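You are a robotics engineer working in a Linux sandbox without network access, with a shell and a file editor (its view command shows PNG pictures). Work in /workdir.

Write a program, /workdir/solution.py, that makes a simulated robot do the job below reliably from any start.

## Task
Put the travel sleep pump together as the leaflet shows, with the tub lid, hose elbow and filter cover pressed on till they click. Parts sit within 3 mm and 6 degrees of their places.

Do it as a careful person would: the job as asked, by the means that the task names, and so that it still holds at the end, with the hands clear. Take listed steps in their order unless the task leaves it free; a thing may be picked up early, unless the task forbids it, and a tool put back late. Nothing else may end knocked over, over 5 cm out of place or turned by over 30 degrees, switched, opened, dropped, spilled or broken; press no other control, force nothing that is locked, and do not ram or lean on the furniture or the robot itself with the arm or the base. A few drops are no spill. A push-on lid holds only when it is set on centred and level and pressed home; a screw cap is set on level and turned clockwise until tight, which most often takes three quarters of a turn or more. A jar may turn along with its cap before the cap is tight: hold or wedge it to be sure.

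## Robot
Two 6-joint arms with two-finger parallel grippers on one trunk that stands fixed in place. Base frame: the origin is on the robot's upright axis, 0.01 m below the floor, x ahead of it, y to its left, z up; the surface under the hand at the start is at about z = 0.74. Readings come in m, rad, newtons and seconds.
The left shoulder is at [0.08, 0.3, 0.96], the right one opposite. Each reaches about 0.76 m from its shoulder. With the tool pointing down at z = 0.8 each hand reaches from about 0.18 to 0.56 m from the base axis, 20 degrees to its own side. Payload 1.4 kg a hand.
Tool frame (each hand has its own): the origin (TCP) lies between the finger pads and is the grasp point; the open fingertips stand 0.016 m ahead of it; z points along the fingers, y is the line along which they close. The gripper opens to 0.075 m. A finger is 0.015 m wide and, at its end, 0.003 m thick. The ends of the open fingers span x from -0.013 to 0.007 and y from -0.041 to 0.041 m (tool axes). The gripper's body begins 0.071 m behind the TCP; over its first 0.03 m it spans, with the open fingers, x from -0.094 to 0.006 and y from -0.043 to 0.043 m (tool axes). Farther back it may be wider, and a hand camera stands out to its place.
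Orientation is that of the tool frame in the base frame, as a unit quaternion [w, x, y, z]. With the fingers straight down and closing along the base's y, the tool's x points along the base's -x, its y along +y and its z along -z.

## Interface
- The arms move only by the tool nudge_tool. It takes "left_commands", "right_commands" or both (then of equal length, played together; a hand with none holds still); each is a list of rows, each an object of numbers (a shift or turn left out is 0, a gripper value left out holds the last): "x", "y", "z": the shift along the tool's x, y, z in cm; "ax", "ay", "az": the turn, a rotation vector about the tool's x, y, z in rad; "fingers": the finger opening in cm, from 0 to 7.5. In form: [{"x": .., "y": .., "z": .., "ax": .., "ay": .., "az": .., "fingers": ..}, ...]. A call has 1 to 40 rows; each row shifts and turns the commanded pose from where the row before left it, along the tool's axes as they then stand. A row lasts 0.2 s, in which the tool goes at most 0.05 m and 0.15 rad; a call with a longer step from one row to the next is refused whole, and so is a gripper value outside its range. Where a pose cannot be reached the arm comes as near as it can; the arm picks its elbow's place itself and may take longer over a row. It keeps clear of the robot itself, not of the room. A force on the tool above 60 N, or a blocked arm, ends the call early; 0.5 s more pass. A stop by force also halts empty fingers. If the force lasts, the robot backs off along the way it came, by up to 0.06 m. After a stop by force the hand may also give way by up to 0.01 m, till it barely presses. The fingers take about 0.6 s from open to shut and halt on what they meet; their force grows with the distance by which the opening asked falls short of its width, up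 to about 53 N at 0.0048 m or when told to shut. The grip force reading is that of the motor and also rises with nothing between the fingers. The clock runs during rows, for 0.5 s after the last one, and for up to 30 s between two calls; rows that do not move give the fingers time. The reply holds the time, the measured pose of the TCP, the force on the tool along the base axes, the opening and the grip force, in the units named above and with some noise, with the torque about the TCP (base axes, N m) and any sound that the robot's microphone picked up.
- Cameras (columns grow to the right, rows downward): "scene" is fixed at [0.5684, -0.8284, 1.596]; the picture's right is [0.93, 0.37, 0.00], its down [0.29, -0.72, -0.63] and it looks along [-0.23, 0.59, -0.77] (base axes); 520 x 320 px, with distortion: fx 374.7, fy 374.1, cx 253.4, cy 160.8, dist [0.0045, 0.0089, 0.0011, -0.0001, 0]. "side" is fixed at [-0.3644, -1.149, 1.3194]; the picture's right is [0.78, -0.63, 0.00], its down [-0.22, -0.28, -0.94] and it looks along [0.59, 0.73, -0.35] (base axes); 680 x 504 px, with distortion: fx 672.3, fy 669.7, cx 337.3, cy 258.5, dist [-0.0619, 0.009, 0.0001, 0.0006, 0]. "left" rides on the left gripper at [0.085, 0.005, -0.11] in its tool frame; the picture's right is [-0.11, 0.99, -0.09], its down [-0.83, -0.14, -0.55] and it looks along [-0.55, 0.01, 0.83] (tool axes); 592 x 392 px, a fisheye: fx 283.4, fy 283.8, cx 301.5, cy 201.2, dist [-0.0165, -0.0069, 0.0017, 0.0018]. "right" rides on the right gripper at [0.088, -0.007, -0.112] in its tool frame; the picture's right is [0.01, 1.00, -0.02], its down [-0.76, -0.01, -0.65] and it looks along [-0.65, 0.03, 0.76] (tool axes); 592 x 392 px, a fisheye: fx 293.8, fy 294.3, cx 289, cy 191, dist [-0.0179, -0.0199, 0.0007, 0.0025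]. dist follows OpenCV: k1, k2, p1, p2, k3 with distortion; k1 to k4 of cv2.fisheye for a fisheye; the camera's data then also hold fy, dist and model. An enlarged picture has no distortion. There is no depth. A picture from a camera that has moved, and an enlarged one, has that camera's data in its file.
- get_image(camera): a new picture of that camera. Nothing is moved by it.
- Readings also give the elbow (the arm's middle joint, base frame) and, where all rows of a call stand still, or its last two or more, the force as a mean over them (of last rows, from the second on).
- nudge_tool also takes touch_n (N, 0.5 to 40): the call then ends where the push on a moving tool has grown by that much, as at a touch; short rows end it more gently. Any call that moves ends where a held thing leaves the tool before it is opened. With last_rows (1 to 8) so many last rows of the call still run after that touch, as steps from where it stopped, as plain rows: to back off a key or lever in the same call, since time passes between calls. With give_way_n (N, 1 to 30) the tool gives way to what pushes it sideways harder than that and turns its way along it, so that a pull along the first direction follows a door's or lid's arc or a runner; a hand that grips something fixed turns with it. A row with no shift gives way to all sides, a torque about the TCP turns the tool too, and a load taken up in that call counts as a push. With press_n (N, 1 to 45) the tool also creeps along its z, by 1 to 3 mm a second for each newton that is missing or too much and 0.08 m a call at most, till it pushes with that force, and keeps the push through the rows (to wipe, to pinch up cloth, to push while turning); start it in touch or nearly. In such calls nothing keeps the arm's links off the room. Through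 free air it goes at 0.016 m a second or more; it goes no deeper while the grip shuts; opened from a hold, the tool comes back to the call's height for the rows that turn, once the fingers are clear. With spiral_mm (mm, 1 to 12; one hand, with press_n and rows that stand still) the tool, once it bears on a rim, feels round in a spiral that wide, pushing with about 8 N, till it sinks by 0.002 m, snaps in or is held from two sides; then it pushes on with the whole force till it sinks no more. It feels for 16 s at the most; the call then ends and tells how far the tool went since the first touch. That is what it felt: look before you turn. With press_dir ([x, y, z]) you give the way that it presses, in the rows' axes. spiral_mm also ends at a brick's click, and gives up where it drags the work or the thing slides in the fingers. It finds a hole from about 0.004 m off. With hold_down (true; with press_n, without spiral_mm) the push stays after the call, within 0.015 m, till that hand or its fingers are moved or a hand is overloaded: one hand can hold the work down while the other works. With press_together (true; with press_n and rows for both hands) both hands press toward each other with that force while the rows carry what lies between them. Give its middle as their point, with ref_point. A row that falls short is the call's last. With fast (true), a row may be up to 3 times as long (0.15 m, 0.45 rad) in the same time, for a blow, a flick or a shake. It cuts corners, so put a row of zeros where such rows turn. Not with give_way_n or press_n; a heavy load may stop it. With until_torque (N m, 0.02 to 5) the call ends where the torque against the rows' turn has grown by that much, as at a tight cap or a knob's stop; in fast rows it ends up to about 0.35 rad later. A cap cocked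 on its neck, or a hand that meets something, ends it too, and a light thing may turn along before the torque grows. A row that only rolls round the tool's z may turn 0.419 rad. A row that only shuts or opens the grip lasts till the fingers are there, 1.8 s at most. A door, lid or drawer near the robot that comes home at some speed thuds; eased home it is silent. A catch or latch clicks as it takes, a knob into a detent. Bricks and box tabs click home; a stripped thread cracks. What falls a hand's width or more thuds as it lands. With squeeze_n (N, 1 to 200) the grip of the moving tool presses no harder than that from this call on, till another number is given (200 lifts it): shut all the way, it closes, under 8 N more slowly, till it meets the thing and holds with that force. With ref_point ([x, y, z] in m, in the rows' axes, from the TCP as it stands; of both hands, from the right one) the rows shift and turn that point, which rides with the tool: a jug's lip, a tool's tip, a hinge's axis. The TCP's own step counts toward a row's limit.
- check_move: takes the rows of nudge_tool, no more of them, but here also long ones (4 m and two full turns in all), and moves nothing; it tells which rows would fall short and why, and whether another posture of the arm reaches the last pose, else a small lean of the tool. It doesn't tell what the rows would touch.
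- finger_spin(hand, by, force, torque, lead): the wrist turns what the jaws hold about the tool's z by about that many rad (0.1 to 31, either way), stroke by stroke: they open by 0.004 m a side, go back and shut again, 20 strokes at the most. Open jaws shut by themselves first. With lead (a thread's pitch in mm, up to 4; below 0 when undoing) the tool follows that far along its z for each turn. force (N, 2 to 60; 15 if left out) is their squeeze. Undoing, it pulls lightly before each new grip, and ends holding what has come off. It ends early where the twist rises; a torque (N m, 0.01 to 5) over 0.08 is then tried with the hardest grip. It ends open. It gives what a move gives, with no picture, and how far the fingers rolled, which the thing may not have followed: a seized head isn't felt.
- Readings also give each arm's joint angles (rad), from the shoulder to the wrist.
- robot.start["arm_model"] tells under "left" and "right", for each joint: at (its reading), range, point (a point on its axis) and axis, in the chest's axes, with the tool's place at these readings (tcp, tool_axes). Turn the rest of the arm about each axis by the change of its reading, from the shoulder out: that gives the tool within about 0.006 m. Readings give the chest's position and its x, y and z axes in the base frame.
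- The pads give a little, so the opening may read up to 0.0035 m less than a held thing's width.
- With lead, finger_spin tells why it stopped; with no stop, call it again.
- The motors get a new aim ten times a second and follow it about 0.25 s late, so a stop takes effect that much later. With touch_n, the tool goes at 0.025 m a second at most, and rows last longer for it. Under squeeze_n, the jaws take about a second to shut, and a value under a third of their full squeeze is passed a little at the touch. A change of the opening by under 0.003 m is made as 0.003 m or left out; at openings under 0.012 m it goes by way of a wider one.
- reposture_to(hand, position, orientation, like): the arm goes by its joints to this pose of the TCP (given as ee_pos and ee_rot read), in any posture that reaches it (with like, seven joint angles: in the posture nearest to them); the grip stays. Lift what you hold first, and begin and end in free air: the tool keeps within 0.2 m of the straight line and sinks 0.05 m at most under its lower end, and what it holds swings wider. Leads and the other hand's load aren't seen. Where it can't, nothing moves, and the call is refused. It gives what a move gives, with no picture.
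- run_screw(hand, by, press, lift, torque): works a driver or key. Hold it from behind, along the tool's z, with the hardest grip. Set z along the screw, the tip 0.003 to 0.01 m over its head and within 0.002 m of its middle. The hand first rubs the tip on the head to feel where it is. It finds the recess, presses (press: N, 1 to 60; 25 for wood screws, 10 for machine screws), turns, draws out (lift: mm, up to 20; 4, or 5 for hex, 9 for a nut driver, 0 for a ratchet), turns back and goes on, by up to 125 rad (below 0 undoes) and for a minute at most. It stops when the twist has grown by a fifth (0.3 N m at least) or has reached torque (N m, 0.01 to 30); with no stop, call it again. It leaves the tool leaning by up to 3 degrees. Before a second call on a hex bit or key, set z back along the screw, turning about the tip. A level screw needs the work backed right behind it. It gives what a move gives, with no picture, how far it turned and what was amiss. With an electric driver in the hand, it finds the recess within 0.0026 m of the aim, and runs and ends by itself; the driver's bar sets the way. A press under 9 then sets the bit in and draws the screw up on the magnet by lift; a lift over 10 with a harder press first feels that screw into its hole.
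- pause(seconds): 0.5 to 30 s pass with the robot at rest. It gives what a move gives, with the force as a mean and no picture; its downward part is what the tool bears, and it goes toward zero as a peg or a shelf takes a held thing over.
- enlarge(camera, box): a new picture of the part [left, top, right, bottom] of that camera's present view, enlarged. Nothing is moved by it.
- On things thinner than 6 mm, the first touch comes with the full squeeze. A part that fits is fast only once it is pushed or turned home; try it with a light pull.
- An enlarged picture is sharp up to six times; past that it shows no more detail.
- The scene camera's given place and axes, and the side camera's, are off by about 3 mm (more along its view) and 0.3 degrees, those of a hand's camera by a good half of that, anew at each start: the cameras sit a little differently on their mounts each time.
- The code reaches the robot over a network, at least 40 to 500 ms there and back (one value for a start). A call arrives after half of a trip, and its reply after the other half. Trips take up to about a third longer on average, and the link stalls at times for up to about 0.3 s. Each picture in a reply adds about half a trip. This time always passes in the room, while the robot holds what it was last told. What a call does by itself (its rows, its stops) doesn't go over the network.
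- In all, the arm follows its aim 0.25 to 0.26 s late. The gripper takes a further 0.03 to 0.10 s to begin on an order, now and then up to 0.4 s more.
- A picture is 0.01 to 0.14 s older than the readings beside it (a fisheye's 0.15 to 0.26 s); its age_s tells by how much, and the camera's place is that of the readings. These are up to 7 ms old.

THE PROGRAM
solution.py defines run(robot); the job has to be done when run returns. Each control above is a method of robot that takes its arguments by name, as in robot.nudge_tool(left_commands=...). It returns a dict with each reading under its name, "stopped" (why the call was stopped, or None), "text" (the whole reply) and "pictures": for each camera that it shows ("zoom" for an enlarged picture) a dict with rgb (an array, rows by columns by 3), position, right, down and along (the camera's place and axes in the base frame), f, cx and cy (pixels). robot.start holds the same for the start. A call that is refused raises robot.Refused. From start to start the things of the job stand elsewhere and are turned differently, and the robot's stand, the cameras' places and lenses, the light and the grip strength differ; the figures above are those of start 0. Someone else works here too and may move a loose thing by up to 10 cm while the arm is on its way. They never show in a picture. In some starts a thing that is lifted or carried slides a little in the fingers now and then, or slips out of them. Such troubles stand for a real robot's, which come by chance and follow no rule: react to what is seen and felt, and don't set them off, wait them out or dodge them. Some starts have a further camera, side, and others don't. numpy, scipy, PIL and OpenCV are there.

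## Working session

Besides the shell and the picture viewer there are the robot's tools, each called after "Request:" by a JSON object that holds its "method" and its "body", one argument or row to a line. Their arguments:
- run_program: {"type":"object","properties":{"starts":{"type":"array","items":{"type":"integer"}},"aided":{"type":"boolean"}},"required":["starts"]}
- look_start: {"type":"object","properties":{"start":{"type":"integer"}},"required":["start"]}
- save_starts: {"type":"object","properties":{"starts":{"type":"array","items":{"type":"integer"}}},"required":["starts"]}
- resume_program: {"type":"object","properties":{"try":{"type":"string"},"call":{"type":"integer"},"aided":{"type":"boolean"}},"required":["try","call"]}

Start 0 reads:
clock: 0.0
left_ee_pos: [0.3058, 0.2994, 0.9936]
left_ee_rot: [-0.003, 0.002, 1.0, -0.004]
left_wrist_force: [-0.8, 0.3, 1.1]
left_moment: [0.0, 0.02, 0.01]
left_opening: 0.075
left_grasp_force: 0.0
left_joint angles: [-0.002, 0.073, 0.0, 1.698, 1.377, 1.564, -0.005]
left_elbow: [0.0991, 0.3, 1.223]
right_ee_pos: [0.29, -0.3867, 0.9924]
right_ee_rot: [-0.004, -0.002, 1.0, 0.0]
right_wrist_force: [-0.2, 0.0, -0.2]
right_moment: [0.02, 0.03, 0.0]
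right_opening: 0.075
right_grasp_force: 0.0
right_joint angles: [-0.304, 0.065, 0.0, 1.71, 1.374, 1.574, -0.309]
right_elbow: [0.0949, -0.311, 1.223]
chest position: [-0.0001, 0.0001, 0.9601]
chest axes: [[1.0, 0.0, 0.0], [0.0, 1.0, 0.0], [0.0, 0.0, 1.0]]
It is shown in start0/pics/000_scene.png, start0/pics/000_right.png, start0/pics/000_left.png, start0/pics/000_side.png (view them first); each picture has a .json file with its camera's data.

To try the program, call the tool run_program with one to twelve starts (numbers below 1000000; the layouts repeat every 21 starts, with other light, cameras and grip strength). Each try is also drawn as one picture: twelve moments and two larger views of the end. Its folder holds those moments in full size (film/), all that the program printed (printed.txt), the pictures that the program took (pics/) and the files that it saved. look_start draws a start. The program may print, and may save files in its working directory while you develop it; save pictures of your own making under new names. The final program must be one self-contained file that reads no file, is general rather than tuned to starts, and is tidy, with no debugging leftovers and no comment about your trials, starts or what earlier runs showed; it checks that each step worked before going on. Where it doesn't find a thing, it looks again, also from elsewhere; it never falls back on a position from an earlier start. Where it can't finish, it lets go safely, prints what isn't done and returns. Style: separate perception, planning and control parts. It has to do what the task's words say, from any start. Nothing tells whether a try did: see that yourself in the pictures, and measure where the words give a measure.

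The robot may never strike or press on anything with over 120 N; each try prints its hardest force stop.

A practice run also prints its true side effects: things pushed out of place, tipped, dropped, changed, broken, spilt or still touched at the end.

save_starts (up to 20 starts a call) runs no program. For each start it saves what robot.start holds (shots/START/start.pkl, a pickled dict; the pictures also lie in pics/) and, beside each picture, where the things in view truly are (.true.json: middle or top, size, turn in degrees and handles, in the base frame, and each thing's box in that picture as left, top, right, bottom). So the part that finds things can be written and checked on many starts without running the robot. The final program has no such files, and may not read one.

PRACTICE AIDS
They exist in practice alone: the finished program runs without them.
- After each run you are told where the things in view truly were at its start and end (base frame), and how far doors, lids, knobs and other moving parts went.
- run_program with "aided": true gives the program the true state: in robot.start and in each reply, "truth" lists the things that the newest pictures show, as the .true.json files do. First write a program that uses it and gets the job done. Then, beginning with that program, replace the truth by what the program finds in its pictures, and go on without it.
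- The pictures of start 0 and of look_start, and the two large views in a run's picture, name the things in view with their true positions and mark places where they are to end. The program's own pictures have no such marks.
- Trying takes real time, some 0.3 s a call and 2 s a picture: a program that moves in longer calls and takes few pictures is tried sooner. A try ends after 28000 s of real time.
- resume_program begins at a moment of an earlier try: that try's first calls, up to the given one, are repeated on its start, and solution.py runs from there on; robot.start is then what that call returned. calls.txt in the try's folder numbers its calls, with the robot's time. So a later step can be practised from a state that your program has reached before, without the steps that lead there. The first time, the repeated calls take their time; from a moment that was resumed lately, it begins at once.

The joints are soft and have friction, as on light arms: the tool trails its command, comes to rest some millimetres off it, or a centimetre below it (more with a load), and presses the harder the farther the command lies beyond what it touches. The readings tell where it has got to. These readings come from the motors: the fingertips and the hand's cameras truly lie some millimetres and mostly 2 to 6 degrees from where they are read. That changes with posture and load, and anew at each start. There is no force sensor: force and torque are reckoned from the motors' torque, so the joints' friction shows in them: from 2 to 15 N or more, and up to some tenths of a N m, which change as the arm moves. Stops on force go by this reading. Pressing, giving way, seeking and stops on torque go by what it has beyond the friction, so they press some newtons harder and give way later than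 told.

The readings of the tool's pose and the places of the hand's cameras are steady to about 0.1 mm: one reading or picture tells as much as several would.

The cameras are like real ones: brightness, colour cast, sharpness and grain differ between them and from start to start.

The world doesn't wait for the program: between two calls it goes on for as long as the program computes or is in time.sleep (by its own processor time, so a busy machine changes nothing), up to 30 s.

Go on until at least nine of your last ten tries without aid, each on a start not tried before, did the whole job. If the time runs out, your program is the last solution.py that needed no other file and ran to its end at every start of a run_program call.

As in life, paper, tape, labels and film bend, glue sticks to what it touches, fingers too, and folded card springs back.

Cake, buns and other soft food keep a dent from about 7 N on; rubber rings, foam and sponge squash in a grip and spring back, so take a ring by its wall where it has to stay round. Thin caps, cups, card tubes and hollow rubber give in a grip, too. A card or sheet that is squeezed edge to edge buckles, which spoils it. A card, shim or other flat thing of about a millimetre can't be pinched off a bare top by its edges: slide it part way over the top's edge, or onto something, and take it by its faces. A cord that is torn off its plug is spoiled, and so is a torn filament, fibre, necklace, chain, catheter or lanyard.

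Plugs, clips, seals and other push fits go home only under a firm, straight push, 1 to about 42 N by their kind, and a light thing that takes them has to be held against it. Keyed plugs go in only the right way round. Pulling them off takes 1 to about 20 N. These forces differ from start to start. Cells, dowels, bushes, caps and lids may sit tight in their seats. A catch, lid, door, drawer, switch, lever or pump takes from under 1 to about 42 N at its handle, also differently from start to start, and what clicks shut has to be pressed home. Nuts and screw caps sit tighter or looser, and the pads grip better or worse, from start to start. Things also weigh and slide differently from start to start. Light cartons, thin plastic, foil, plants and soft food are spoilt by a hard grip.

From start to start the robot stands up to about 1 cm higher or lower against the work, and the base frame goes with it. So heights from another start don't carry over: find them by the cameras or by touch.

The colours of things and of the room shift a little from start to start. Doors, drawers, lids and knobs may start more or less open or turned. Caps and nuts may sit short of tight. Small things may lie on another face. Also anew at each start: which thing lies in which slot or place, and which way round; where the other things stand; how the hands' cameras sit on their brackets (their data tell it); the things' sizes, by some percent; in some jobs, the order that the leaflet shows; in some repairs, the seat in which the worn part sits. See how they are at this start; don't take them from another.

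```bash
cd /workdir; ls -laR . | head -50; for f in start0/pics/*.json; do echo $f; cat $f; echo; done; nproc; free -g; python3 -c "import cv2, scipy, numpy; print(cv2.__version__, scipy.__version__, numpy.__version__)"
```

```text
.:
total 16
drwxr-xr-x  4 agent agent 4096 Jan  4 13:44 .
drwxr-xr-x 22 root  root  4096 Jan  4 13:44 ..
drwxr-xr-x  2 agent agent 4096 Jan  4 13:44 pics
drwxr-xr-x  3 agent agent 4096 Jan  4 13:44 start0

./pics:
total 8
drwxr-xr-x 2 agent agent 4096 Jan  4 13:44 .
drwxr-xr-x 4 agent agent 4096 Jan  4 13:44 ..

./start0:
total 12
drwxr-xr-x 3 agent agent 4096 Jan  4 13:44 .
drwxr-xr-x 4 agent agent 4096 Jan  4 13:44 ..
drwxr-xr-x 2 agent agent 4096 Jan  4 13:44 pics

./start0/pics:
total 1372
drwxr-xr-x 2 agent agent   4096 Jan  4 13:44 .
drwxr-xr-x 3 agent agent   4096 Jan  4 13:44 ..
-rw-r--r-- 1 agent agent    274 Jan  1  1970 000_left.json
-rw-r--r-- 1 agent agent 292721 Jan  1  1970 000_left.png
-rw-r--r-- 1 agent agent    276 Jan  1  1970 000_right.json
-rw-r--r-- 1 agent agent 339396 Jan  1  1970 000_right.png
-rw-r--r-- 1 agent agent    273 Jan  1  1970 000_scene.json
-rw-r--r-- 1 agent agent 223129 Jan  1  1970 000_scene.png
-rw-r--r-- 1 agent agent    275 Jan  1  1970 000_side.json
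-rw-r--r-- 1 agent agent 516422 Jan  1  1970 000_side.png
start0/pics/000_left.json
{"position": [0.2207, 0.3045, 1.1049], "right": [0.1106, 0.9905, 0.0819], "down": [0.8294, -0.1373, 0.5414], "along": [0.5474, 0.008, -0.8368], "f": 283.4, "cx": 301.5, "cy": 201.2, "fy": 283.8, "dist": [-0.0165, -0.0069, 0.0017, 0.0018], "model": "fisheye", "age_s": 0.206}
start0/pics/000_right.json
{"position": [0.2041, -0.3944, 1.1056], "right": [-0.0145, 0.9996, 0.0252], "down": [0.766, -0.0051, 0.6427], "along": [0.6426, 0.0286, -0.7656], "f": 293.8, "cx": 289.0, "cy": 191.0, "fy": 294.3, "dist": [-0.0179, -0.0199, 0.0007, 0.0025], "model": "fisheye", "age_s": 0.201}
start0/pics/000_scene.json
{"position": [0.5684, -0.8284, 1.596], "right": [0.9287, 0.3709, 0.0], "down": [0.287, -0.7185, -0.6335], "along": [-0.235, 0.5883, -0.7737], "f": 374.7, "cx": 253.4, "cy": 160.8, "fy": 374.1, "dist": [0.0045, 0.0089, 0.0011, -0.0001, 0], "model": "radial", "age_s": 0.016}
start0/pics/000_side.json
{"position": [-0.3644, -1.149, 1.3194], "right": [0.7795, -0.6264, 0.0], "down": [-0.2213, -0.2754, -0.9355], "along": [0.586, 0.7292, -0.3533], "f": 672.3, "cx": 337.3, "cy": 258.5, "fy": 669.7, "dist": [-0.0619, 0.009, 0.0001, 0.0006, 0], "model": "radial", "age_s": 0.015}
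2
               total        used        free      shared  buff/cache   available
Mem:               3           0           3           0           0           3
Swap:              0           0           0
4.12.0 1.16.1 2.3.5
```

View /workdir/start0/pics/000_scene.png

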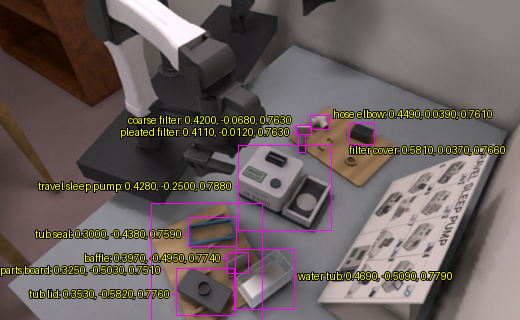

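View /workdir/start0/pics/000_right.png

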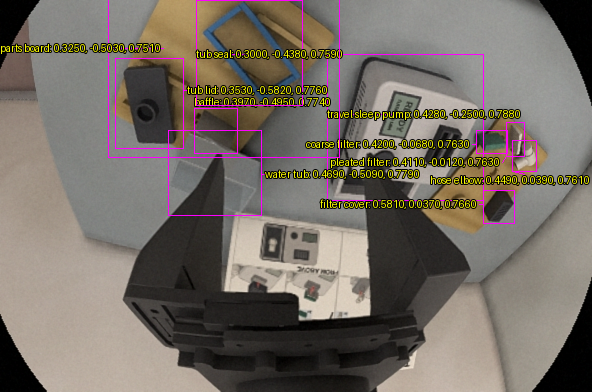

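View /workdir/start0/pics/000_left.png

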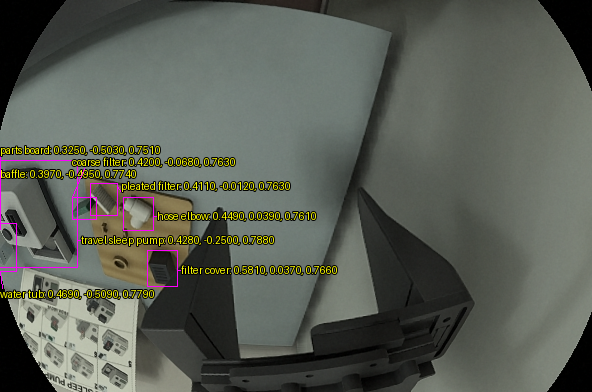

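View /workdir/start0/pics/000_side.png

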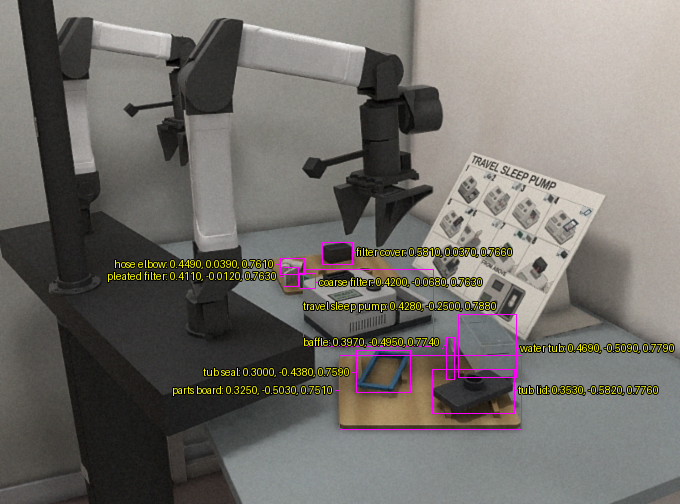

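Request:
{"method": "save_starts", "body": {
  "starts": [0,1,2,3,4,5,6,7,8,9,10,11,12,13,14,15,16,17,18,19]
}}

```text
shots/0: start.pkl, pics/000_scene.true.json, pics/000_right.true.json, pics/000_left.true.json, pics/000_side.true.json
shots/1: start.pkl, pics/000_scene.true.json, pics/000_right.true.json, pics/000_left.true.json, pics/000_side.true.json
shots/2: start.pkl, pics/000_scene.true.json, pics/000_right.true.json, pics/000_left.true.json, pics/000_side.true.json
shots/3: start.pkl, pics/000_scene.true.json, pics/000_right.true.json, pics/000_left.true.json, pics/000_side.true.json
shots/4: start.pkl, pics/000_scene.true.json, pics/000_right.true.json, pics/000_left.true.json, pics/000_side.true.json
shots/5: start.pkl, pics/000_scene.true.json, pics/000_right.true.json, pics/000_left.true.json, pics/000_side.true.json
shots/6: start.pkl, pics/000_scene.true.json, pics/000_right.true.json, pics/000_left.true.json, pics/000_side.true.json
shots/7: start.pkl, pics/000_scene.true.json, pics/000_right.true.json, pics/000_left.true.json, pics/000_side.true.json
shots/8: start.pkl, pics/000_scene.true.json, pics/000_right.true.json, pics/000_left.true.json, pics/000_side.true.json
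shots/9: start.pkl, pics/000_scene.true.json, pics/000_right.true.json, pics/000_left.true.json, pics/000_side.true.json
shots/10: start.pkl, pics/000_scene.true.json, pics/000_right.true.json, pics/000_left.true.json, pics/000_side.true.json
shots/11: start.pkl, pics/000_scene.true.json, pics/000_right.true.json, pics/000_left.true.json, pics/000_side.true.json
shots/12: start.pkl, pics/000_scene.true.json, pics/000_right.true.json, pics/000_left.true.json, pics/000_side.true.json
shots/13: start.pkl, pics/000_scene.true.json, pics/000_right.true.json, pics/000_left.true.json, pics/000_side.true.json
shots/14: start.pkl, pics/000_scene.true.json, pics/000_right.true.json, pics/000_left.true.json, pics/000_side.true.json
shots/15: start.pkl, pics/000_scene.true.json, pics/000_right.true.json, pics/000_left.true.json, pics/000_side.true.json
shots/16: start.pkl, pics/000_scene.true.json, pics/000_right.true.json, pics/000_left.true.json, pics/000_side.true.json
shots/17: start.pkl, pics/000_scene.true.json, pics/000_right.true.json, pics/000_left.true.json, pics/000_side.true.json
shots/18: start.pkl, pics/000_scene.true.json, pics/000_right.true.json, pics/000_left.true.json, pics/000_side.true.json
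shots/19: start.pkl, pics/000_scene.true.json, pics/000_right.true.json, pics/000_left.true.json, pics/000_side.true.json
```

```bash
cd /workdir; ls shots/0 shots/0/pics; cat shots/0/pics/000_scene.true.json; echo; python3 -c "
import pickle
d=pickle.load(open('shots/0/start.pkl','rb'))
for k,v in d.items():
    if k=='pictures':
        for c,p in v.items(): print(c,{a:(b if a!='rgb' else b.shape) for a,b in p.items()})
    else: print(k,':',v)
"
```

```text
shots/0:
pics
start.pkl

shots/0/pics:
000_left.json
000_left.png
000_left.true.json
000_right.json
000_right.png
000_right.true.json
000_scene.json
000_scene.png
000_scene.true.json
000_side.json
000_side.png
000_side.true.json
{"time_s": 0.0, "things": [{"name": "travel sleep pump", "centre": [0.428, -0.25, 0.788], "size": [0.221, 0.141, 0.097], "yaw": -9.0, "tilt": 0, "foot_top_z": [0.74, 0.837], "box": [238, 145, 331, 230]}, {"name": "water tub", "centre": [0.469, -0.509, 0.779], "size": [0.06, 0.116, 0.062], "yaw": -32.0, "tilt": 0, "foot_top_z": [0.748, 0.81], "box": [235, 249, 294, 309]}, {"name": "baffle", "centre": [0.397, -0.495, 0.774], "size": [0.053, 0.004, 0.053], "yaw": 50.0, "tilt": 0, "foot_top_z": [0.748, 0.801], "box": [227, 252, 248, 273]}, {"name": "tub seal", "centre": [0.3, -0.438, 0.759], "size": [0.06, 0.116, 0.009], "yaw": -58.0, "tilt": 4, "foot_top_z": [0.752, 0.767], "box": [188, 217, 236, 246]}, {"name": "pleated filter", "centre": [0.411, -0.012, 0.763], "size": [0.046, 0.006, 0.031], "yaw": -159.0, "tilt": 0, "foot_top_z": [0.748, 0.779], "box": [296, 125, 311, 134]}, {"name": "coarse filter", "centre": [0.42, -0.068, 0.763], "size": [0.046, 0.011, 0.031], "yaw": 100.0, "tilt": 0, "foot_top_z": [0.748, 0.779], "box": [298, 134, 305, 152]}, {"name": "tub lid", "centre": [0.353, -0.582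, 0.776], "size": [0.06, 0.116, 0.031], "yaw": -97.0, "tilt": 0, "foot_top_z": [0.76, 0.791], "box": [176, 268, 234, 315]}, {"name": "hose elbow", "centre": [0.449, 0.039, 0.761], "size": [0.028, 0.049, 0.048], "yaw": -45.0, "tilt": 90, "foot_top_z": [0.745, 0.777], "box": [310, 115, 329, 129]}, {"name": "filter cover", "centre": [0.581, 0.037, 0.766], "size": [0.06, 0.037, 0.035], "yaw": -10.0, "tilt": 0, "foot_top_z": [0.748, 0.783], "box": [349, 123, 374, 144]}, {"name": "parts board", "centre": [0.325, -0.503, 0.751], "size": [0.207, 0.269, 0.023], "yaw": -129.0, "tilt": 0, "foot_top_z": [0.74, 0.762], "box": [151, 203, 262, 327]}]}
stopped : None
text : clock: 0.0
left_ee_pos: [0.3058, 0.2994, 0.9936]
left_ee_rot: [-0.003, 0.002, 1.0, -0.004]
left_wrist_force: [-0.8, 0.3, 1.1]
left_moment: [0.0, 0.02, 0.01]
left_opening: 0.075
left_grasp_force: 0.0
left_joint angles: [-0.002, 0.073, 0.0, 1.698, 1.377, 1.564, -0.005]
left_elbow: [0.0991, 0.3, 1.223]
right_ee_pos: [0.29, -0.3867, 0.9924]
right_ee_rot: [-0.004, -0.002, 1.0, 0.0]
right_wrist_force: [-0.2, 0.0, -0.2]
right_moment: [0.02, 0.03, 0.0]
right_opening: 0.075
right_grasp_force: 0.0
right_joint angles: [-0.304, 0.065, 0.0, 1.71, 1.374, 1.574, -0.309]
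right_elbow: [0.0949, -0.311, 1.223]
chest position: [-0.0001, 0.0001, 0.9601]
chest axes: [[1.0, 0.0, 0.0], [0.0, 1.0, 0.0], [0.0, 0.0, 1.0]]
clock : 0.0
left_ee_pos : [0.3058, 0.2994, 0.9936]
left_ee_rot : [-0.003, 0.002, 1.0, -0.004]
left_wrist_force : [-0.8, 0.3, 1.1]
left_moment : [0.0, 0.02, 0.01]
left_opening : 0.075
left_grasp_force : 0.0
left_joint angles : [-0.002, 0.073, 0.0, 1.698, 1.377, 1.564, -0.005]
left_elbow : [0.0991, 0.3, 1.223]
right_ee_pos : [0.29, -0.3867, 0.9924]
right_ee_rot : [-0.004, -0.002, 1.0, 0.0]
right_wrist_force : [-0.2, 0.0, -0.2]
right_moment : [0.02, 0.03, 0.0]
right_opening : 0.075
right_grasp_force : 0.0
right_joint angles : [-0.304, 0.065, 0.0, 1.71, 1.374, 1.574, -0.309]
right_elbow : [0.0949, -0.311, 1.223]
chest position : [-0.0001, 0.0001, 0.9601]
chest axes : [[1.0, 0.0, 0.0], [0.0, 1.0, 0.0], [0.0, 0.0, 1.0]]
scene {'position': array([ 0.5684, -0.8284,  1.596 ]), 'right': array([0.9287, 0.3709, 0.    ]), 'down': array([ 0.287 , -0.7185, -0.6335]), 'along': array([-0.235 ,  0.5883, -0.7737]), 'f': 374.7, 'cx': 253.4, 'cy': 160.8, 'fy': 374.1, 'dist': array([ 0.0045,  0.0089,  0.0011, -0.0001,  0.    ]), 'model': 'radial', 'age_s': 0.016, 'rgb': (320, 520, 3)}
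right {'position': array([ 0.2041, -0.3944,  1.1056]), 'right': array([-0.0145,  0.9996,  0.0252]), 'down': array([ 0.766 , -0.0051,  0.6427]), 'along': array([ 0.6426,  0.0286, -0.7656]), 'f': 293.8, 'cx': 289.0, 'cy': 191.0, 'fy': 294.3, 'dist': array([-0.0179, -0.0199,  0.0007,  0.0025]), 'model': 'fisheye', 'age_s': 0.201, 'rgb': (392, 592, 3)}
left {'position': array([0.2207, 0.3045, 1.1049]), 'right': array([0.1106, 0.9905, 0.0819]), 'down': array([ 0.8294, -0.1373,  0.5414]), 'along': array([ 0.5474,  0.008 , -0.8368]), 'f': 283.4, 'cx': 301.5, 'cy': 201.2, 'fy': 283.8, 'dist': array([-0.0165, -0.0069,  0.0017,  0.0018]), 'model': 'fisheye', 'age_s': 0.206, 'rgb': (392, 592, 3)}
side {'position': array([-0.3644, -1.149 ,  1.3194]), 'right': array([ 0.7795, -0.6264,  0.    ]), 'down': array([-0.2213, -0.2754, -0.9355]), 'along': array([ 0.586 ,  0.7292, -0.3533]), 'f': 672.3, 'cx': 337.3, 'cy': 258.5, 'fy': 669.7, 'dist': array([-0.0619,  0.009 ,  0.0001,  0.0006,  0.    ]), 'model': 'radial', 'age_s': 0.015, 'rgb': (504, 680, 3)}
arm_model : {'left': {'at': [-0.00122, 0.07313, 0.0, 1.69768, 1.37706, 1.56347, -0.00524], 'range': [[-2.58309, 3.01942], [-1.53589, 2.05949], [0.0, 0.0], [0.03491, 3.05433], [-1.53589, 1.53589], [0.03491, 3.10669], [-2.05949, 2.05949]], 'point': [[0.06, 0.3, -0.0409], [0.08, 0.3, 0.0], [0.08, 0.3, 0.0], [0.0993, 0.3, 0.2633], [0.3513, 0.3003, 0.2734], [0.3903, 0.3004, 0.1992], [0.3506, 0.3001, 0.1641]], 'axis': [[0.0, 0.0, -1.0], [-0.0013, 1.0, 0.0], [0.0, 0.0, 0.0], [-0.0013, 1.0, 0.0], [-0.0013, 1.0, 0.0], [1.0, 0.0013, -0.0064], [0.0063, 0.0074, 1.0]], 'slides': [False, False, False, False, False, False, False], 'tcp': [0.3058, 0.2993, 0.0334], 'tool_axes': [[-1.0, 0.0039, 0.0063], [0.0039, 1.0, -0.0074], [-0.0063, -0.0074, -1.0]]}, 'right':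 {'at': [-0.30456, 0.06475, 0.0, 1.7106, 1.37375, 1.57376, -0.30875], 'range': [[-2.58309, 3.01942], [-1.53589, 2.05949], [0.0, 0.0], [0.03491, 3.05433], [-1.53589, 1.53589], [0.03491, 3.10669], [-2.05949, 2.05949]], 'point': [[0.06, -0.3, -0.0409], [0.0791, -0.306, 0.0], [0.0791, -0.306, 0.0], [0.0954, -0.3111, 0.2634], [0.3358, -0.3867, 0.2724], [0.373, -0.3984, 0.1981], [0.335, -0.3865, 0.1631]], 'axis': [[0.0, 0.0, 1.0], [0.2998, 0.954, 0.0], [0.0, 0.0, 0.0], [0.2998, 0.954, 0.0], [0.2998, 0.954, 0.0], [-0.954, 0.2998, 0.0075], [-0.008, -0.0005, -1.0]], 'slides': [False, False, False, False, False, False, False], 'tcp': [0.29, -0.3868, 0.0325], 'tool_axes': [[-1.0, -0.0042, 0.008], [-0.0042, 1.0, -0.0005], [-0.008, -0.0005, -1.0]]}}
```

Request:
{"method": "save_starts", "body": {
  "starts": [20,21,22,23,24,25,26,27,28,29,30,31,32,33,34,35,36,37,38,39]
}}

```text
shots/20: start.pkl, pics/000_scene.true.json, pics/000_right.true.json, pics/000_left.true.json, pics/000_side.true.json
shots/21: start.pkl, pics/000_scene.true.json, pics/000_right.true.json, pics/000_left.true.json, pics/000_side.true.json
shots/22: start.pkl, pics/000_scene.true.json, pics/000_right.true.json, pics/000_left.true.json, pics/000_side.true.json
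shots/23: start.pkl, pics/000_scene.true.json, pics/000_right.true.json, pics/000_left.true.json, pics/000_side.true.json
shots/24: start.pkl, pics/000_scene.true.json, pics/000_right.true.json, pics/000_left.true.json, pics/000_side.true.json
shots/25: start.pkl, pics/000_scene.true.json, pics/000_right.true.json, pics/000_left.true.json, pics/000_side.true.json
shots/26: start.pkl, pics/000_scene.true.json, pics/000_right.true.json, pics/000_left.true.json, pics/000_side.true.json
shots/27: start.pkl, pics/000_scene.true.json, pics/000_right.true.json, pics/000_left.true.json, pics/000_side.true.json
shots/28: start.pkl, pics/000_scene.true.json, pics/000_right.true.json, pics/000_left.true.json, pics/000_side.true.json
shots/29: start.pkl, pics/000_scene.true.json, pics/000_right.true.json, pics/000_left.true.json, pics/000_side.true.json
shots/30: start.pkl, pics/000_scene.true.json, pics/000_right.true.json, pics/000_left.true.json, pics/000_side.true.json
shots/31: start.pkl, pics/000_scene.true.json, pics/000_right.true.json, pics/000_left.true.json, pics/000_side.true.json
shots/32: start.pkl, pics/000_scene.true.json, pics/000_right.true.json, pics/000_left.true.json, pics/000_side.true.json
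shots/33: start.pkl, pics/000_scene.true.json, pics/000_right.true.json, pics/000_left.true.json, pics/000_side.true.json
shots/34: start.pkl, pics/000_scene.true.json, pics/000_right.true.json, pics/000_left.true.json, pics/000_side.true.json
shots/35: start.pkl, pics/000_scene.true.json, pics/000_right.true.json, pics/000_left.true.json, pics/000_side.true.json
shots/36: start.pkl, pics/000_scene.true.json, pics/000_right.true.json, pics/000_left.true.json, pics/000_side.true.json
shots/37: start.pkl, pics/000_scene.true.json, pics/000_right.true.json, pics/000_left.true.json, pics/000_side.true.json
shots/38: start.pkl, pics/000_scene.true.json, pics/000_right.true.json, pics/000_left.true.json, pics/000_side.true.json
shots/39: start.pkl, pics/000_scene.true.json, pics/000_right.true.json, pics/000_left.true.json, pics/000_side.true.json
```

```bash
cd /workdir; mkdir -p dev view; cat > dev/tbl.py <<'E'
import json,glob,pickle
T={}
for s in range(40):
    d={}
    for f in glob.glob(f'shots/{s}/pics/*.true.json'):
        for t in json.load(open(f))['things']: d[t['name']]=t
    T[s]=d
names=sorted({n for d in T.values() for n in d})
for n in names:
    print(n)
    for s in list(range(23)):
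        t=T[s].get(n)
        if t: print('  ',s,t['centre'],t['size'],t['yaw'],t['tilt'],t['foot_top_z'], {k:v for k,v in t.items() if k not in('name','centre','size','yaw','tilt','foot_top_z','box')} or '')
E
python3 dev/tbl.py
python3 - <<'E'
import cv2,numpy as np
ims=[cv2.imread(f'/workdir/shots/{s}/pics/000_scene.png') for s in range(21)]
print({i.shape for i in ims})
for k in range(2):
    a=ims[k*12:(k+1)*12]
    while len(a)<12:a.append(a[0]*0)
    cv2.imwrite(f'/workdir/view/sc{k}.png',np.vstack([np.hstack(a[i*3:i*3+3]) for i in range(4)]))
E
```

```text
baffle
   0 [0.397, -0.495, 0.774] [0.053, 0.004, 0.053] 50.0 0 [0.748, 0.801] 
   1 [0.56, -0.216, 0.754] [0.05, 0.003, 0.05] -65.0 0 [0.729, 0.779] 
   2 [0.601, -0.248, 0.768] [0.05, 0.003, 0.05] -30.0 0 [0.743, 0.793] 
   3 [0.595, 0.247, 0.754] [0.052, 0.004, 0.052] -8.0 0 [0.728, 0.78] 
   4 [0.573, 0.328, 0.763] [0.048, 0.003, 0.048] -27.0 0 [0.739, 0.787] 
   5 [0.534, 0.311, 0.762] [0.051, 0.003, 0.05] 144.0 0 [0.736, 0.787] 
   6 [0.646, -0.154, 0.756] [0.049, 0.003, 0.049] -58.0 0 [0.731, 0.78] 
   7 [0.573, -0.375, 0.753] [0.047, 0.003, 0.047] -160.0 0 [0.729, 0.776] 
   8 [0.55, 0.313, 0.774] [0.052, 0.004, 0.052] 113.0 0 [0.748, 0.8] 
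   9 [0.501, 0.294, 0.753] [0.048, 0.003, 0.048] 41.0 0 [0.729, 0.777] 
   10 [0.498, 0.151, 0.751] [0.047, 0.003, 0.047] 101.0 0 [0.728, 0.775] 
   11 [0.509, -0.103, 0.755] [0.047, 0.003, 0.047] 97.0 0 [0.732, 0.779] 
   12 [0.516, -0.284, 0.766] [0.049, 0.003, 0.049] 104.0 0 [0.742, 0.791] 
   13 [0.593, -0.091, 0.767] [0.051, 0.004, 0.051] -28.0 0 [0.742, 0.793] 
   14 [0.568, -0.411, 0.763] [0.054, 0.004, 0.054] 124.0 0 [0.736, 0.79] 
   15 [0.648, -0.209, 0.762] [0.048, 0.003, 0.047] 58.0 0 [0.739, 0.786] 
   16 [0.431, 0.142, 0.773] [0.053, 0.004, 0.053] -58.0 0 [0.747, 0.8] 
   17 [0.591, -0.341, 0.768] [0.047, 0.003, 0.047] -22.0 0 [0.744, 0.792] 
   18 [0.555, -0.385, 0.757] [0.054, 0.004, 0.053] -112.0 0 [0.73, 0.784] 
   19 [0.646, 0.176, 0.753] [0.048, 0.003, 0.048] -10.0 0 [0.729, 0.777] 
   20 [0.626, -0.353, 0.765] [0.051, 0.003, 0.051] -59.0 0 [0.74, 0.79] 
   21 [0.397, -0.495, 0.774] [0.053, 0.004, 0.053] 50.0 0 [0.748, 0.801] 
   22 [0.56, -0.216, 0.754] [0.05, 0.003, 0.05] -65.0 0 [0.729, 0.779] 
coarse filter
   0 [0.42, -0.068, 0.763] [0.046, 0.011, 0.031] 100.0 0 [0.748, 0.779] 
   1 [0.475, 0.202, 0.744] [0.043, 0.011, 0.03] -78.0 0 [0.729, 0.759] 
   2 [0.615, 0.285, 0.758] [0.043, 0.011, 0.029] 160.0 0 [0.743, 0.773] 
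   3 [0.604, -0.253, 0.744] [0.045, 0.011, 0.03] 94.0 0 [0.728, 0.759] 
   4 [0.653, 0.319, 0.746] [0.042, 0.01, 0.028] -97.0 0 [0.732, 0.76] 
   5 [0.418, -0.332, 0.751] [0.043, 0.011, 0.03] -164.0 0 [0.736, 0.766] 
   6 [0.379, 0.326, 0.746] [0.042, 0.01, 0.029] -71.0 0 [0.731, 0.76] 
   7 [0.629, 0.205, 0.743] [0.041, 0.01, 0.028] -121.0 0 [0.729, 0.757] 
   8 [0.652, -0.295, 0.763] [0.045, 0.011, 0.03] 147.0 0 [0.748, 0.778] 
   9 [0.618, 0.2, 0.726] [0.042, 0.01, 0.028] 144.0 90 [0.721, 0.732] 
   10 [0.391, -0.281, 0.742] [0.041, 0.01, 0.028] -67.0 0 [0.728, 0.755] 
   11 [0.471, 0.438, 0.738] [0.041, 0.01, 0.028] -17.0 0 [0.724, 0.752] 
   12 [0.576, 0.218, 0.756] [0.042, 0.011, 0.029] -88.0 0 [0.742, 0.77] 
   13 [0.415, 0.345, 0.757] [0.044, 0.011, 0.03] -95.0 0 [0.742, 0.772] 
   14 [0.544, 0.054, 0.752] [0.046, 0.012, 0.032] 27.0 0 [0.736, 0.768] 
   15 [0.492, 0.283, 0.753] [0.041, 0.01, 0.028] 45.0 0 [0.739, 0.766] 
   16 [0.529, -0.408, 0.762] [0.045, 0.011, 0.031] -129.0 0 [0.747, 0.778] 
   17 [0.71, 0.027, 0.751] [0.041, 0.01, 0.028] 84.0 0 [0.737, 0.765] 
   18 [0.552, 0.105, 0.746] [0.046, 0.012, 0.031] 56.0 0 [0.73, 0.762] 
   19 [0.57, -0.377, 0.743] [0.041, 0.01, 0.028] -178.0 0 [0.729, 0.757] 
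   20 [0.56, 0.195, 0.755] [0.044, 0.011, 0.03] 30.0 0 [0.74, 0.77] 
   21 [0.42, -0.068, 0.763] [0.046, 0.011, 0.031] 100.0 0 [0.748, 0.779] 
   22 [0.475, 0.202, 0.744] [0.043, 0.011, 0.03] -78.0 0 [0.729, 0.759] 
filter cover
   0 [0.581, 0.037, 0.766] [0.06, 0.037, 0.035] -10.0 0 [0.748, 0.783] 
   1 [0.464, 0.291, 0.744] [0.057, 0.036, 0.034] 158.0 11 [0.721, 0.766] 
   2 [0.586, 0.362, 0.76] [0.057, 0.035, 0.033] 110.0 0 [0.743, 0.776] 
   3 [0.49, -0.237, 0.746] [0.059, 0.037, 0.034] -101.0 0 [0.728, 0.763] 
   4 [0.482, -0.226, 0.755] [0.055, 0.034, 0.032] 131.0 0 [0.739, 0.771] 
   5 [0.421, -0.278, 0.753] [0.057, 0.036, 0.034] -75.0 0 [0.736, 0.77] 
   6 [0.599, 0.307, 0.748] [0.055, 0.034, 0.032] 88.0 0 [0.731, 0.764] 
   7 [0.443, 0.179, 0.745] [0.054, 0.033, 0.032] -10.0 0 [0.729, 0.761] 
   8 [0.665, -0.211, 0.765] [0.059, 0.037, 0.035] -59.0 0 [0.748, 0.782] 
   9 [0.546, -0.251, 0.745] [0.055, 0.034, 0.032] 29.0 0 [0.729, 0.761] 
   10 [0.452, -0.332, 0.743] [0.054, 0.033, 0.031] -42.0 0 [0.728, 0.759] 
   11 [0.624, 0.323, 0.744] [0.054, 0.033, 0.031] 67.0 8 [0.724, 0.764] 
   12 [0.481, 0.33, 0.758] [0.056, 0.035, 0.033] 145.0 0 [0.742, 0.774] 
   13 [0.362, 0.445, 0.759] [0.058, 0.036, 0.034] 61.0 0 [0.742, 0.776] 
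   14 [0.581, 0.149, 0.754] [0.061, 0.038, 0.036] -42.0 0 [0.736, 0.772] 
   15 [0.429, 0.356, 0.754] [0.054, 0.034, 0.032] 132.0 0 [0.739, 0.77] 
   16 [0.633, -0.38, 0.765] [0.06, 0.037, 0.035] -25.0 0 [0.747, 0.782] 
   17 [0.544, 0.218, 0.76] [0.054, 0.033, 0.032] -123.0 0 [0.744, 0.776] 
   18 [0.503, 0.262, 0.748] [0.061, 0.038, 0.036] -116.0 0 [0.73, 0.766] 
   19 [0.43, -0.324, 0.745] [0.054, 0.034, 0.032] 10.0 0 [0.729, 0.761] 
   20 [0.481, 0.295, 0.757] [0.058, 0.036, 0.034] 67.0 0 [0.74, 0.774] 
   21 [0.581, 0.037, 0.766] [0.06, 0.037, 0.035] -10.0 0 [0.748, 0.783] 
   22 [0.464, 0.291, 0.744] [0.057, 0.036, 0.034] 158.0 11 [0.721, 0.766] 
hose elbow
   0 [0.449, 0.039, 0.761] [0.028, 0.049, 0.048] -45.0 90 [0.745, 0.777] 
   1 [0.546, 0.21, 0.741] [0.027, 0.047, 0.045] 89.0 90 [0.726, 0.757] 
   2 [0.458, 0.359, 0.756] [0.026, 0.047, 0.045] 88.0 90 [0.741, 0.771] 
   3 [0.651, -0.368, 0.741] [0.027, 0.048, 0.047] -30.0 90 [0.726, 0.757] 
   4 [0.575, -0.261, 0.751] [0.026, 0.045, 0.043] 75.0 90 [0.737, 0.766] 
   5 [0.541, -0.325, 0.749] [0.027, 0.047, 0.045] -59.0 90 [0.734, 0.764] 
   6 [0.43, 0.466, 0.743] [0.026, 0.045, 0.044] 107.0 90 [0.727, 0.758] 
   7 [0.671, 0.11, 0.741] [0.025, 0.044, 0.043] -75.0 90 [0.727, 0.755] 
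   8 [0.592, 0.157, 0.753] [0.027, 0.048, 0.047] 22.0 90 [0.737, 0.768] 
   9 [0.673, -0.237, 0.741] [0.026, 0.045, 0.043] 79.0 90 [0.726, 0.755] 
   10 [0.62, -0.243, 0.737] [0.025, 0.044, 0.043] 21.0 90 [0.718, 0.756] 
   11 [0.421, 0.308, 0.744] [0.025, 0.044, 0.043] 43.0 90 [0.729, 0.758] 
   12 [0.707, 0.237, 0.754] [0.026, 0.046, 0.044] 77.0 90 [0.739, 0.768] 
   13 [0.528, 0.4, 0.754] [0.027, 0.048, 0.046] -62.0 90 [0.739, 0.77] 
   14 [0.672, 0.116, 0.749] [0.028, 0.05, 0.048] 143.0 90 [0.733, 0.765] 
   15 [0.555, 0.366, 0.75] [0.025, 0.044, 0.043] 79.0 90 [0.736, 0.765] 
   16 [0.507, -0.279, 0.76] [0.028, 0.049, 0.047] -144.0 90 [0.744, 0.776] 
   17 [0.704, 0.265, 0.75] [0.025, 0.044, 0.043] 88.0 74 [0.727, 0.772] 
   18 [0.629, 0.163, 0.743] [0.028, 0.05, 0.048] -9.0 90 [0.727, 0.759] 
   19 [0.502, -0.345, 0.741] [0.025, 0.045, 0.043] -37.0 90 [0.726, 0.755] 
   20 [0.675, 0.144, 0.752] [0.027, 0.047, 0.046] -87.0 90 [0.737, 0.768] 
   21 [0.449, 0.039, 0.761] [0.028, 0.049, 0.048] -45.0 90 [0.745, 0.777] 
   22 [0.546, 0.21, 0.741] [0.027, 0.047, 0.045] 89.0 90 [0.726, 0.757] 
parts board
   0 [0.325, -0.503, 0.751] [0.207, 0.269, 0.023] -129.0 0 [0.74, 0.762] 
   1 [0.528, -0.27, 0.732] [0.197, 0.256, 0.022] -75.0 0 [0.721, 0.743] 
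   2 [0.537, 0.294, 0.744] [0.196, 0.255, 0.018] -85.0 0 [0.735, 0.753] 
   3 [0.546, 0.229, 0.731] [0.203, 0.264, 0.022] -108.0 0 [0.72, 0.743] 
   4 [0.524, 0.272, 0.742] [0.189, 0.246, 0.021] -86.0 0 [0.732, 0.752] 
   5 [0.466, -0.242, 0.737] [0.198, 0.257, 0.018] 83.0 0 [0.728, 0.746] 
   6 [0.502, 0.358, 0.732] [0.191, 0.248, 0.017] -101.0 0 [0.724, 0.741] 
   7 [0.562, 0.138, 0.73] [0.185, 0.241, 0.017] -90.0 0 [0.722, 0.738] 
   8 [0.511, 0.27, 0.751] [0.203, 0.264, 0.022] -78.0 0 [0.74, 0.762] 
   9 [0.554, -0.195, 0.73] [0.189, 0.246, 0.017] 102.0 0 [0.721, 0.738] 
   10 [0.491, -0.282, 0.729] [0.185, 0.24, 0.017] 90.0 0 [0.72, 0.737] 
   11 [0.483, 0.291, 0.733] [0.185, 0.24, 0.017] -79.0 0 [0.724, 0.741] 
   12 [0.609, 0.3, 0.742] [0.193, 0.251, 0.017] -81.0 0 [0.734, 0.751] 
   13 [0.561, -0.156, 0.745] [0.201, 0.261, 0.022] -74.0 0 [0.734, 0.756] 
   14 [0.468, -0.459, 0.739] [0.21, 0.273, 0.023] -102.0 0 [0.728, 0.751] 
   15 [0.53, 0.314, 0.739] [0.186, 0.242, 0.017] -62.0 0 [0.731, 0.748] 
   16 [0.582, -0.343, 0.748] [0.206, 0.268, 0.019] 116.0 0 [0.739, 0.757] 
   17 [0.512, -0.381, 0.747] [0.185, 0.241, 0.02] -97.0 0 [0.737, 0.757] 
   18 [0.536, 0.154, 0.731] [0.21, 0.273, 0.019] -121.0 0 [0.722, 0.741] 
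   19 [0.519, -0.407, 0.73] [0.188, 0.244, 0.017] -91.0 0 [0.721, 0.738] 
   20 [0.553, -0.354, 0.743] [0.199, 0.259, 0.022] -117.0 0 [0.732, 0.754] 
   21 [0.325, -0.503, 0.751] [0.207, 0.269, 0.023] -129.0 0 [0.74, 0.762] 
   22 [0.528, -0.27, 0.732] [0.197, 0.256, 0.022] -75.0 0 [0.721, 0.743] 
pleated filter
   0 [0.411, -0.012, 0.763] [0.046, 0.006, 0.031] -159.0 0 [0.748, 0.779] 
   1 [0.494, 0.268, 0.744] [0.043, 0.006, 0.03] -120.0 0 [0.729, 0.759] 
   2 [0.449, 0.235, 0.758] [0.043, 0.006, 0.029] -123.0 0 [0.743, 0.773] 
   3 [0.502, -0.341, 0.744] [0.045, 0.006, 0.03] -13.0 0 [0.728, 0.759] 
   4 [0.436, -0.325, 0.753] [0.042, 0.006, 0.028] 19.0 0 [0.739, 0.767] 
   5 [0.543, -0.194, 0.751] [0.043, 0.006, 0.03] -33.0 0 [0.736, 0.766] 
   6 [0.418, 0.317, 0.746] [0.042, 0.006, 0.029] 135.0 0 [0.731, 0.76] 
   7 [0.467, 0.095, 0.743] [0.041, 0.006, 0.028] -176.0 0 [0.729, 0.757] 
   8 [0.492, -0.324, 0.763] [0.045, 0.006, 0.03] 131.0 0 [0.748, 0.778] 
   9 [0.616, -0.128, 0.743] [0.042, 0.006, 0.028] 20.0 0 [0.729, 0.757] 
   10 [0.563, -0.245, 0.742] [0.041, 0.006, 0.028] -90.0 0 [0.728, 0.755] 
   11 [0.423, 0.218, 0.746] [0.041, 0.006, 0.028] -58.0 0 [0.732, 0.76] 
   12 [0.512, 0.254, 0.756] [0.042, 0.006, 0.029] -60.0 0 [0.742, 0.77] 
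   13 [0.373, 0.358, 0.757] [0.044, 0.006, 0.03] 83.0 0 [0.742, 0.772] 
   14 [0.443, 0.04, 0.752] [0.046, 0.006, 0.032] 46.0 0 [0.736, 0.768] 
   15 [0.458, 0.247, 0.753] [0.041, 0.006, 0.028] -44.0 0 [0.739, 0.766] 
   16 [0.659, -0.255, 0.762] [0.045, 0.006, 0.031] -134.0 0 [0.747, 0.778] 
   17 [0.528, 0.153, 0.758] [0.041, 0.006, 0.028] 62.0 0 [0.744, 0.772] 
   18 [0.433, 0.173, 0.746] [0.046, 0.006, 0.031] -55.0 0 [0.73, 0.762] 
   19 [0.416, -0.429, 0.743] [0.041, 0.006, 0.028] 123.0 0 [0.729, 0.757] 
   20 [0.455, 0.178, 0.755] [0.044, 0.006, 0.03] -142.0 0 [0.74, 0.77] 
   21 [0.411, -0.012, 0.763] [0.046, 0.006, 0.031] -159.0 0 [0.748, 0.779] 
   22 [0.494, 0.268, 0.744] [0.043, 0.006, 0.03] -120.0 0 [0.729, 0.759] 
travel sleep pump
   0 [0.428, -0.25, 0.788] [0.221, 0.141, 0.097] -9.0 0 [0.74, 0.837] 
   1 [0.516, -0.035, 0.767] [0.211, 0.134, 0.093] -77.0 0 [0.721, 0.814] 
   2 [0.431, 0.038, 0.781] [0.21, 0.133, 0.092] 163.0 0 [0.735, 0.827] 
   3 [0.429, -0.042, 0.768] [0.217, 0.138, 0.095] 176.0 0 [0.72, 0.816] 
   4 [0.444, -0.019, 0.776] [0.202, 0.128, 0.089] 126.0 0 [0.732, 0.82] 
   5 [0.447, 0.105, 0.775] [0.211, 0.134, 0.093] 88.0 0 [0.728, 0.821] 
   6 [0.467, 0.075, 0.768] [0.204, 0.13, 0.09] -156.0 0 [0.724, 0.813] 
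   7 [0.542, -0.111, 0.765] [0.198, 0.126, 0.087] -32.0 0 [0.722, 0.809] 
   8 [0.517, -0.053, 0.787] [0.217, 0.138, 0.095] 3.0 0 [0.74, 0.835] 
   9 [0.494, 0.084, 0.766] [0.202, 0.129, 0.089] -100.0 0 [0.721, 0.81] 
   10 [0.453, -0.012, 0.764] [0.198, 0.126, 0.087] 140.0 0 [0.72, 0.807] 
   11 [0.57, 0.076, 0.768] [0.198, 0.126, 0.087] -47.0 0 [0.724, 0.811] 
   12 [0.5, 0.021, 0.779] [0.207, 0.131, 0.091] 163.0 0 [0.734, 0.825] 
   13 [0.479, 0.106, 0.781] [0.215, 0.137, 0.094] -39.0 0 [0.734, 0.828] 
   14 [0.44, -0.198, 0.777] [0.225, 0.143, 0.099] -9.0 0 [0.728, 0.826] 
   15 [0.543, -0.005, 0.775] [0.199, 0.127, 0.088] -42.0 0 [0.731, 0.819] 
   16 [0.514, -0.082, 0.787] [0.221, 0.14, 0.097] -7.0 0 [0.739, 0.836] 
   17 [0.498, -0.086, 0.78] [0.198, 0.126, 0.087] 61.0 0 [0.737, 0.824] 
   18 [0.498, -0.133, 0.771] [0.224, 0.143, 0.099] 46.0 0 [0.722, 0.82] 
   19 [0.527, -0.13, 0.765] [0.201, 0.128, 0.088] 78.0 0 [0.721, 0.809] 
   20 [0.416, 0.008, 0.779] [0.213, 0.136, 0.094] 165.0 0 [0.732, 0.825] 
   21 [0.428, -0.25, 0.788] [0.221, 0.141, 0.097] -9.0 0 [0.74, 0.837] 
   22 [0.516, -0.035, 0.767] [0.211, 0.134, 0.093] -77.0 0 [0.721, 0.814] 
tub lid
   0 [0.353, -0.582, 0.776] [0.06, 0.116, 0.031] -97.0 0 [0.76, 0.791] 
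   1 [0.599, -0.299, 0.756] [0.057, 0.11, 0.03] -75.0 0 [0.741, 0.77] 
   2 [0.588, -0.316, 0.77] [0.057, 0.11, 0.029] -74.0 0 [0.755, 0.784] 
   3 [0.587, 0.155, 0.756] [0.059, 0.114, 0.03] 70.0 0 [0.741, 0.771] 
   4 [0.587, 0.259, 0.765] [0.055, 0.106, 0.028] 101.0 0 [0.75, 0.779] 
   5 [0.571, 0.381, 0.763] [0.057, 0.111, 0.03] 69.0 0 [0.748, 0.778] 
   6 [0.678, -0.247, 0.756] [0.055, 0.107, 0.029] -4.0 4 [0.739, 0.772] 
   7 [0.546, -0.495, 0.754] [0.054, 0.104, 0.028] -70.0 0 [0.74, 0.768] 
   8 [0.583, 0.236, 0.775] [0.059, 0.114, 0.03] 102.0 0 [0.76, 0.79] 
   9 [0.499, 0.378, 0.754] [0.055, 0.106, 0.028] 127.0 0 [0.74, 0.768] 
   10 [0.528, 0.245, 0.752] [0.054, 0.104, 0.028] -61.0 1 [0.737, 0.767] 
   11 [0.556, -0.199, 0.757] [0.054, 0.104, 0.028] -39.0 0 [0.743, 0.771] 
   12 [0.529, -0.375, 0.768] [0.056, 0.108, 0.029] -126.0 0 [0.753, 0.782] 
   13 [0.625, -0.169, 0.769] [0.058, 0.113, 0.03] -60.0 0 [0.754, 0.784] 
   14 [0.514, -0.543, 0.764] [0.061, 0.118, 0.032] 39.0 0 [0.749, 0.78] 
   15 [0.672, -0.289, 0.764] [0.054, 0.104, 0.028] -80.0 0 [0.75, 0.778] 
   16 [0.447, 0.231, 0.775] [0.06, 0.116, 0.031] 95.0 0 [0.759, 0.79] 
   17 [0.553, -0.451, 0.769] [0.054, 0.104, 0.028] -143.0 0 [0.755, 0.783] 
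   18 [0.527, -0.474, 0.758] [0.061, 0.117, 0.031] -107.0 3 [0.739, 0.777] 
   19 [0.645, 0.104, 0.754] [0.054, 0.105, 0.028] -78.0 0 [0.74, 0.768] 
   20 [0.586, -0.425, 0.767] [0.058, 0.112, 0.03] -117.0 0 [0.752, 0.782] 
   21 [0.353, -0.581, 0.776] [0.06, 0.116, 0.031] -97.0 0 [0.76, 0.791] 
   22 [0.599, -0.299, 0.756] [0.057, 0.11, 0.03] -75.0 0 [0.741, 0.77] 
tub seal
   0 [0.3, -0.438, 0.759] [0.06, 0.116, 0.009] -58.0 4 [0.752, 0.767] 
   1 [0.456, -0.24, 0.741] [0.057, 0.11, 0.009] -75.0 0 [0.737, 0.746] 
   2 [0.48, -0.215, 0.755] [0.057, 0.11, 0.009] -81.0 0 [0.751, 0.76] 
   3 [0.509, 0.292, 0.741] [0.059, 0.114, 0.009] 68.0 0 [0.737, 0.746] 
   4 [0.444, 0.315, 0.751] [0.055, 0.106, 0.009] 92.0 0 [0.747, 0.755] 
   5 [0.643, 0.241, 0.749] [0.057, 0.111, 0.009] 78.0 0 [0.744, 0.753] 
   6 [0.554, -0.193, 0.743] [0.055, 0.107, 0.009] 91.0 0 [0.739, 0.748] 
   7 [0.437, -0.364, 0.741] [0.054, 0.104, 0.008] 36.0 1 [0.735, 0.746] 
   8 [0.439, 0.304, 0.761] [0.059, 0.114, 0.009] -78.0 0 [0.756, 0.765] 
   9 [0.618, 0.279, 0.741] [0.055, 0.106, 0.009] -90.0 0 [0.736, 0.745] 
   10 [0.628, 0.121, 0.739] [0.054, 0.104, 0.008] 74.0 0 [0.735, 0.743] 
   11 [0.405, -0.186, 0.743] [0.054, 0.104, 0.008] 147.0 0 [0.739, 0.748] 
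   12 [0.414, -0.295, 0.754] [0.056, 0.108, 0.009] -88.0 0 [0.749, 0.758] 
   13 [0.488, -0.127, 0.754] [0.058, 0.113, 0.009] -74.0 0 [0.75, 0.759] 
   14 [0.406, -0.4, 0.749] [0.061, 0.118, 0.009] 67.0 0 [0.744, 0.754] 
   15 [0.535, -0.226, 0.75] [0.054, 0.104, 0.008] -134.0 0 [0.746, 0.754] 
   16 [0.583, 0.144, 0.76] [0.06, 0.116, 0.009] 95.0 0 [0.755, 0.765] 
   17 [0.458, -0.342, 0.756] [0.054, 0.104, 0.008] 45.0 0 [0.752, 0.76] 
   18 [0.426, -0.36, 0.743] [0.061, 0.117, 0.009] 69.0 0 [0.739, 0.748] 
   19 [0.49, 0.179, 0.741] [0.054, 0.105, 0.008] 108.0 0 [0.736, 0.745] 
   20 [0.53, -0.267, 0.752] [0.058, 0.112, 0.009] 93.0 0 [0.748, 0.757] 
   21 [0.3, -0.438, 0.759] [0.06, 0.116, 0.009] -58.0 4 [0.752, 0.767] 
   22 [0.456, -0.24, 0.741] [0.057, 0.11, 0.009] -75.0 0 [0.737, 0.746] 
water tub
   0 [0.469, -0.509, 0.779] [0.06, 0.116, 0.062] -32.0 0 [0.748, 0.81] 
   1 [0.459, -0.399, 0.758] [0.057, 0.11, 0.059] -2.0 7 [0.721, 0.794] 
   2 [0.418, -0.364, 0.773] [0.057, 0.11, 0.059] 92.0 0 [0.743, 0.802] 
   3 [0.408, 0.198, 0.759] [0.059, 0.114, 0.061] 93.0 0 [0.728, 0.789] 
   4 [0.424, 0.182, 0.767] [0.055, 0.106, 0.057] 166.0 0 [0.739, 0.796] 
   5 [0.703, 0.343, 0.766] [0.057, 0.111, 0.059] -176.0 0 [0.736, 0.796] 
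   6 [0.526, -0.279, 0.76] [0.055, 0.107, 0.057] -95.0 0 [0.731, 0.788] 
   7 [0.38, -0.462, 0.757] [0.054, 0.104, 0.056] -65.0 0 [0.729, 0.785] 
   8 [0.447, 0.154, 0.778] [0.059, 0.114, 0.061] -78.0 0 [0.748, 0.809] 
   9 [0.465, -0.338, 0.754] [0.055, 0.106, 0.057] 69.0 10 [0.721, 0.786] 
   10 [0.357, -0.358, 0.754] [0.054, 0.104, 0.055] 105.0 6 [0.72, 0.788] 
   11 [0.444, -0.292, 0.76] [0.054, 0.104, 0.055] -99.0 0 [0.732, 0.787] 
   12 [0.587, -0.25, 0.77] [0.056, 0.108, 0.058] 31.0 0 [0.742, 0.799] 
   13 [0.503, -0.235, 0.772] [0.058, 0.113, 0.06] -174.0 0 [0.742, 0.802] 
   14 [0.347, -0.52, 0.768] [0.061, 0.118, 0.063] 103.0 0 [0.736, 0.799] 
   15 [0.506, -0.353, 0.766] [0.054, 0.104, 0.056] -59.0 0 [0.739, 0.794] 
   16 [0.598, 0.247, 0.778] [0.06, 0.116, 0.062] 122.0 0 [0.747, 0.809] 
   17 [0.39, -0.409, 0.772] [0.054, 0.104, 0.056] 130.0 0 [0.744, 0.8] 
   18 [0.377, -0.482, 0.762] [0.061, 0.117, 0.063] 115.0 0 [0.73, 0.793] 
   19 [0.471, 0.074, 0.757] [0.054, 0.105, 0.056] 93.0 0 [0.729, 0.785] 
   20 [0.398, -0.375, 0.77] [0.058, 0.112, 0.06] -25.0 0 [0.74, 0.8] 
   21 [0.469, -0.509, 0.779] [0.06, 0.116, 0.062] -32.0 0 [0.748, 0.81] 
   22 [0.459, -0.399, 0.758] [0.057, 0.11, 0.059] -2.0 7 [0.721, 0.794] 
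{(320, 520, 3)}
```

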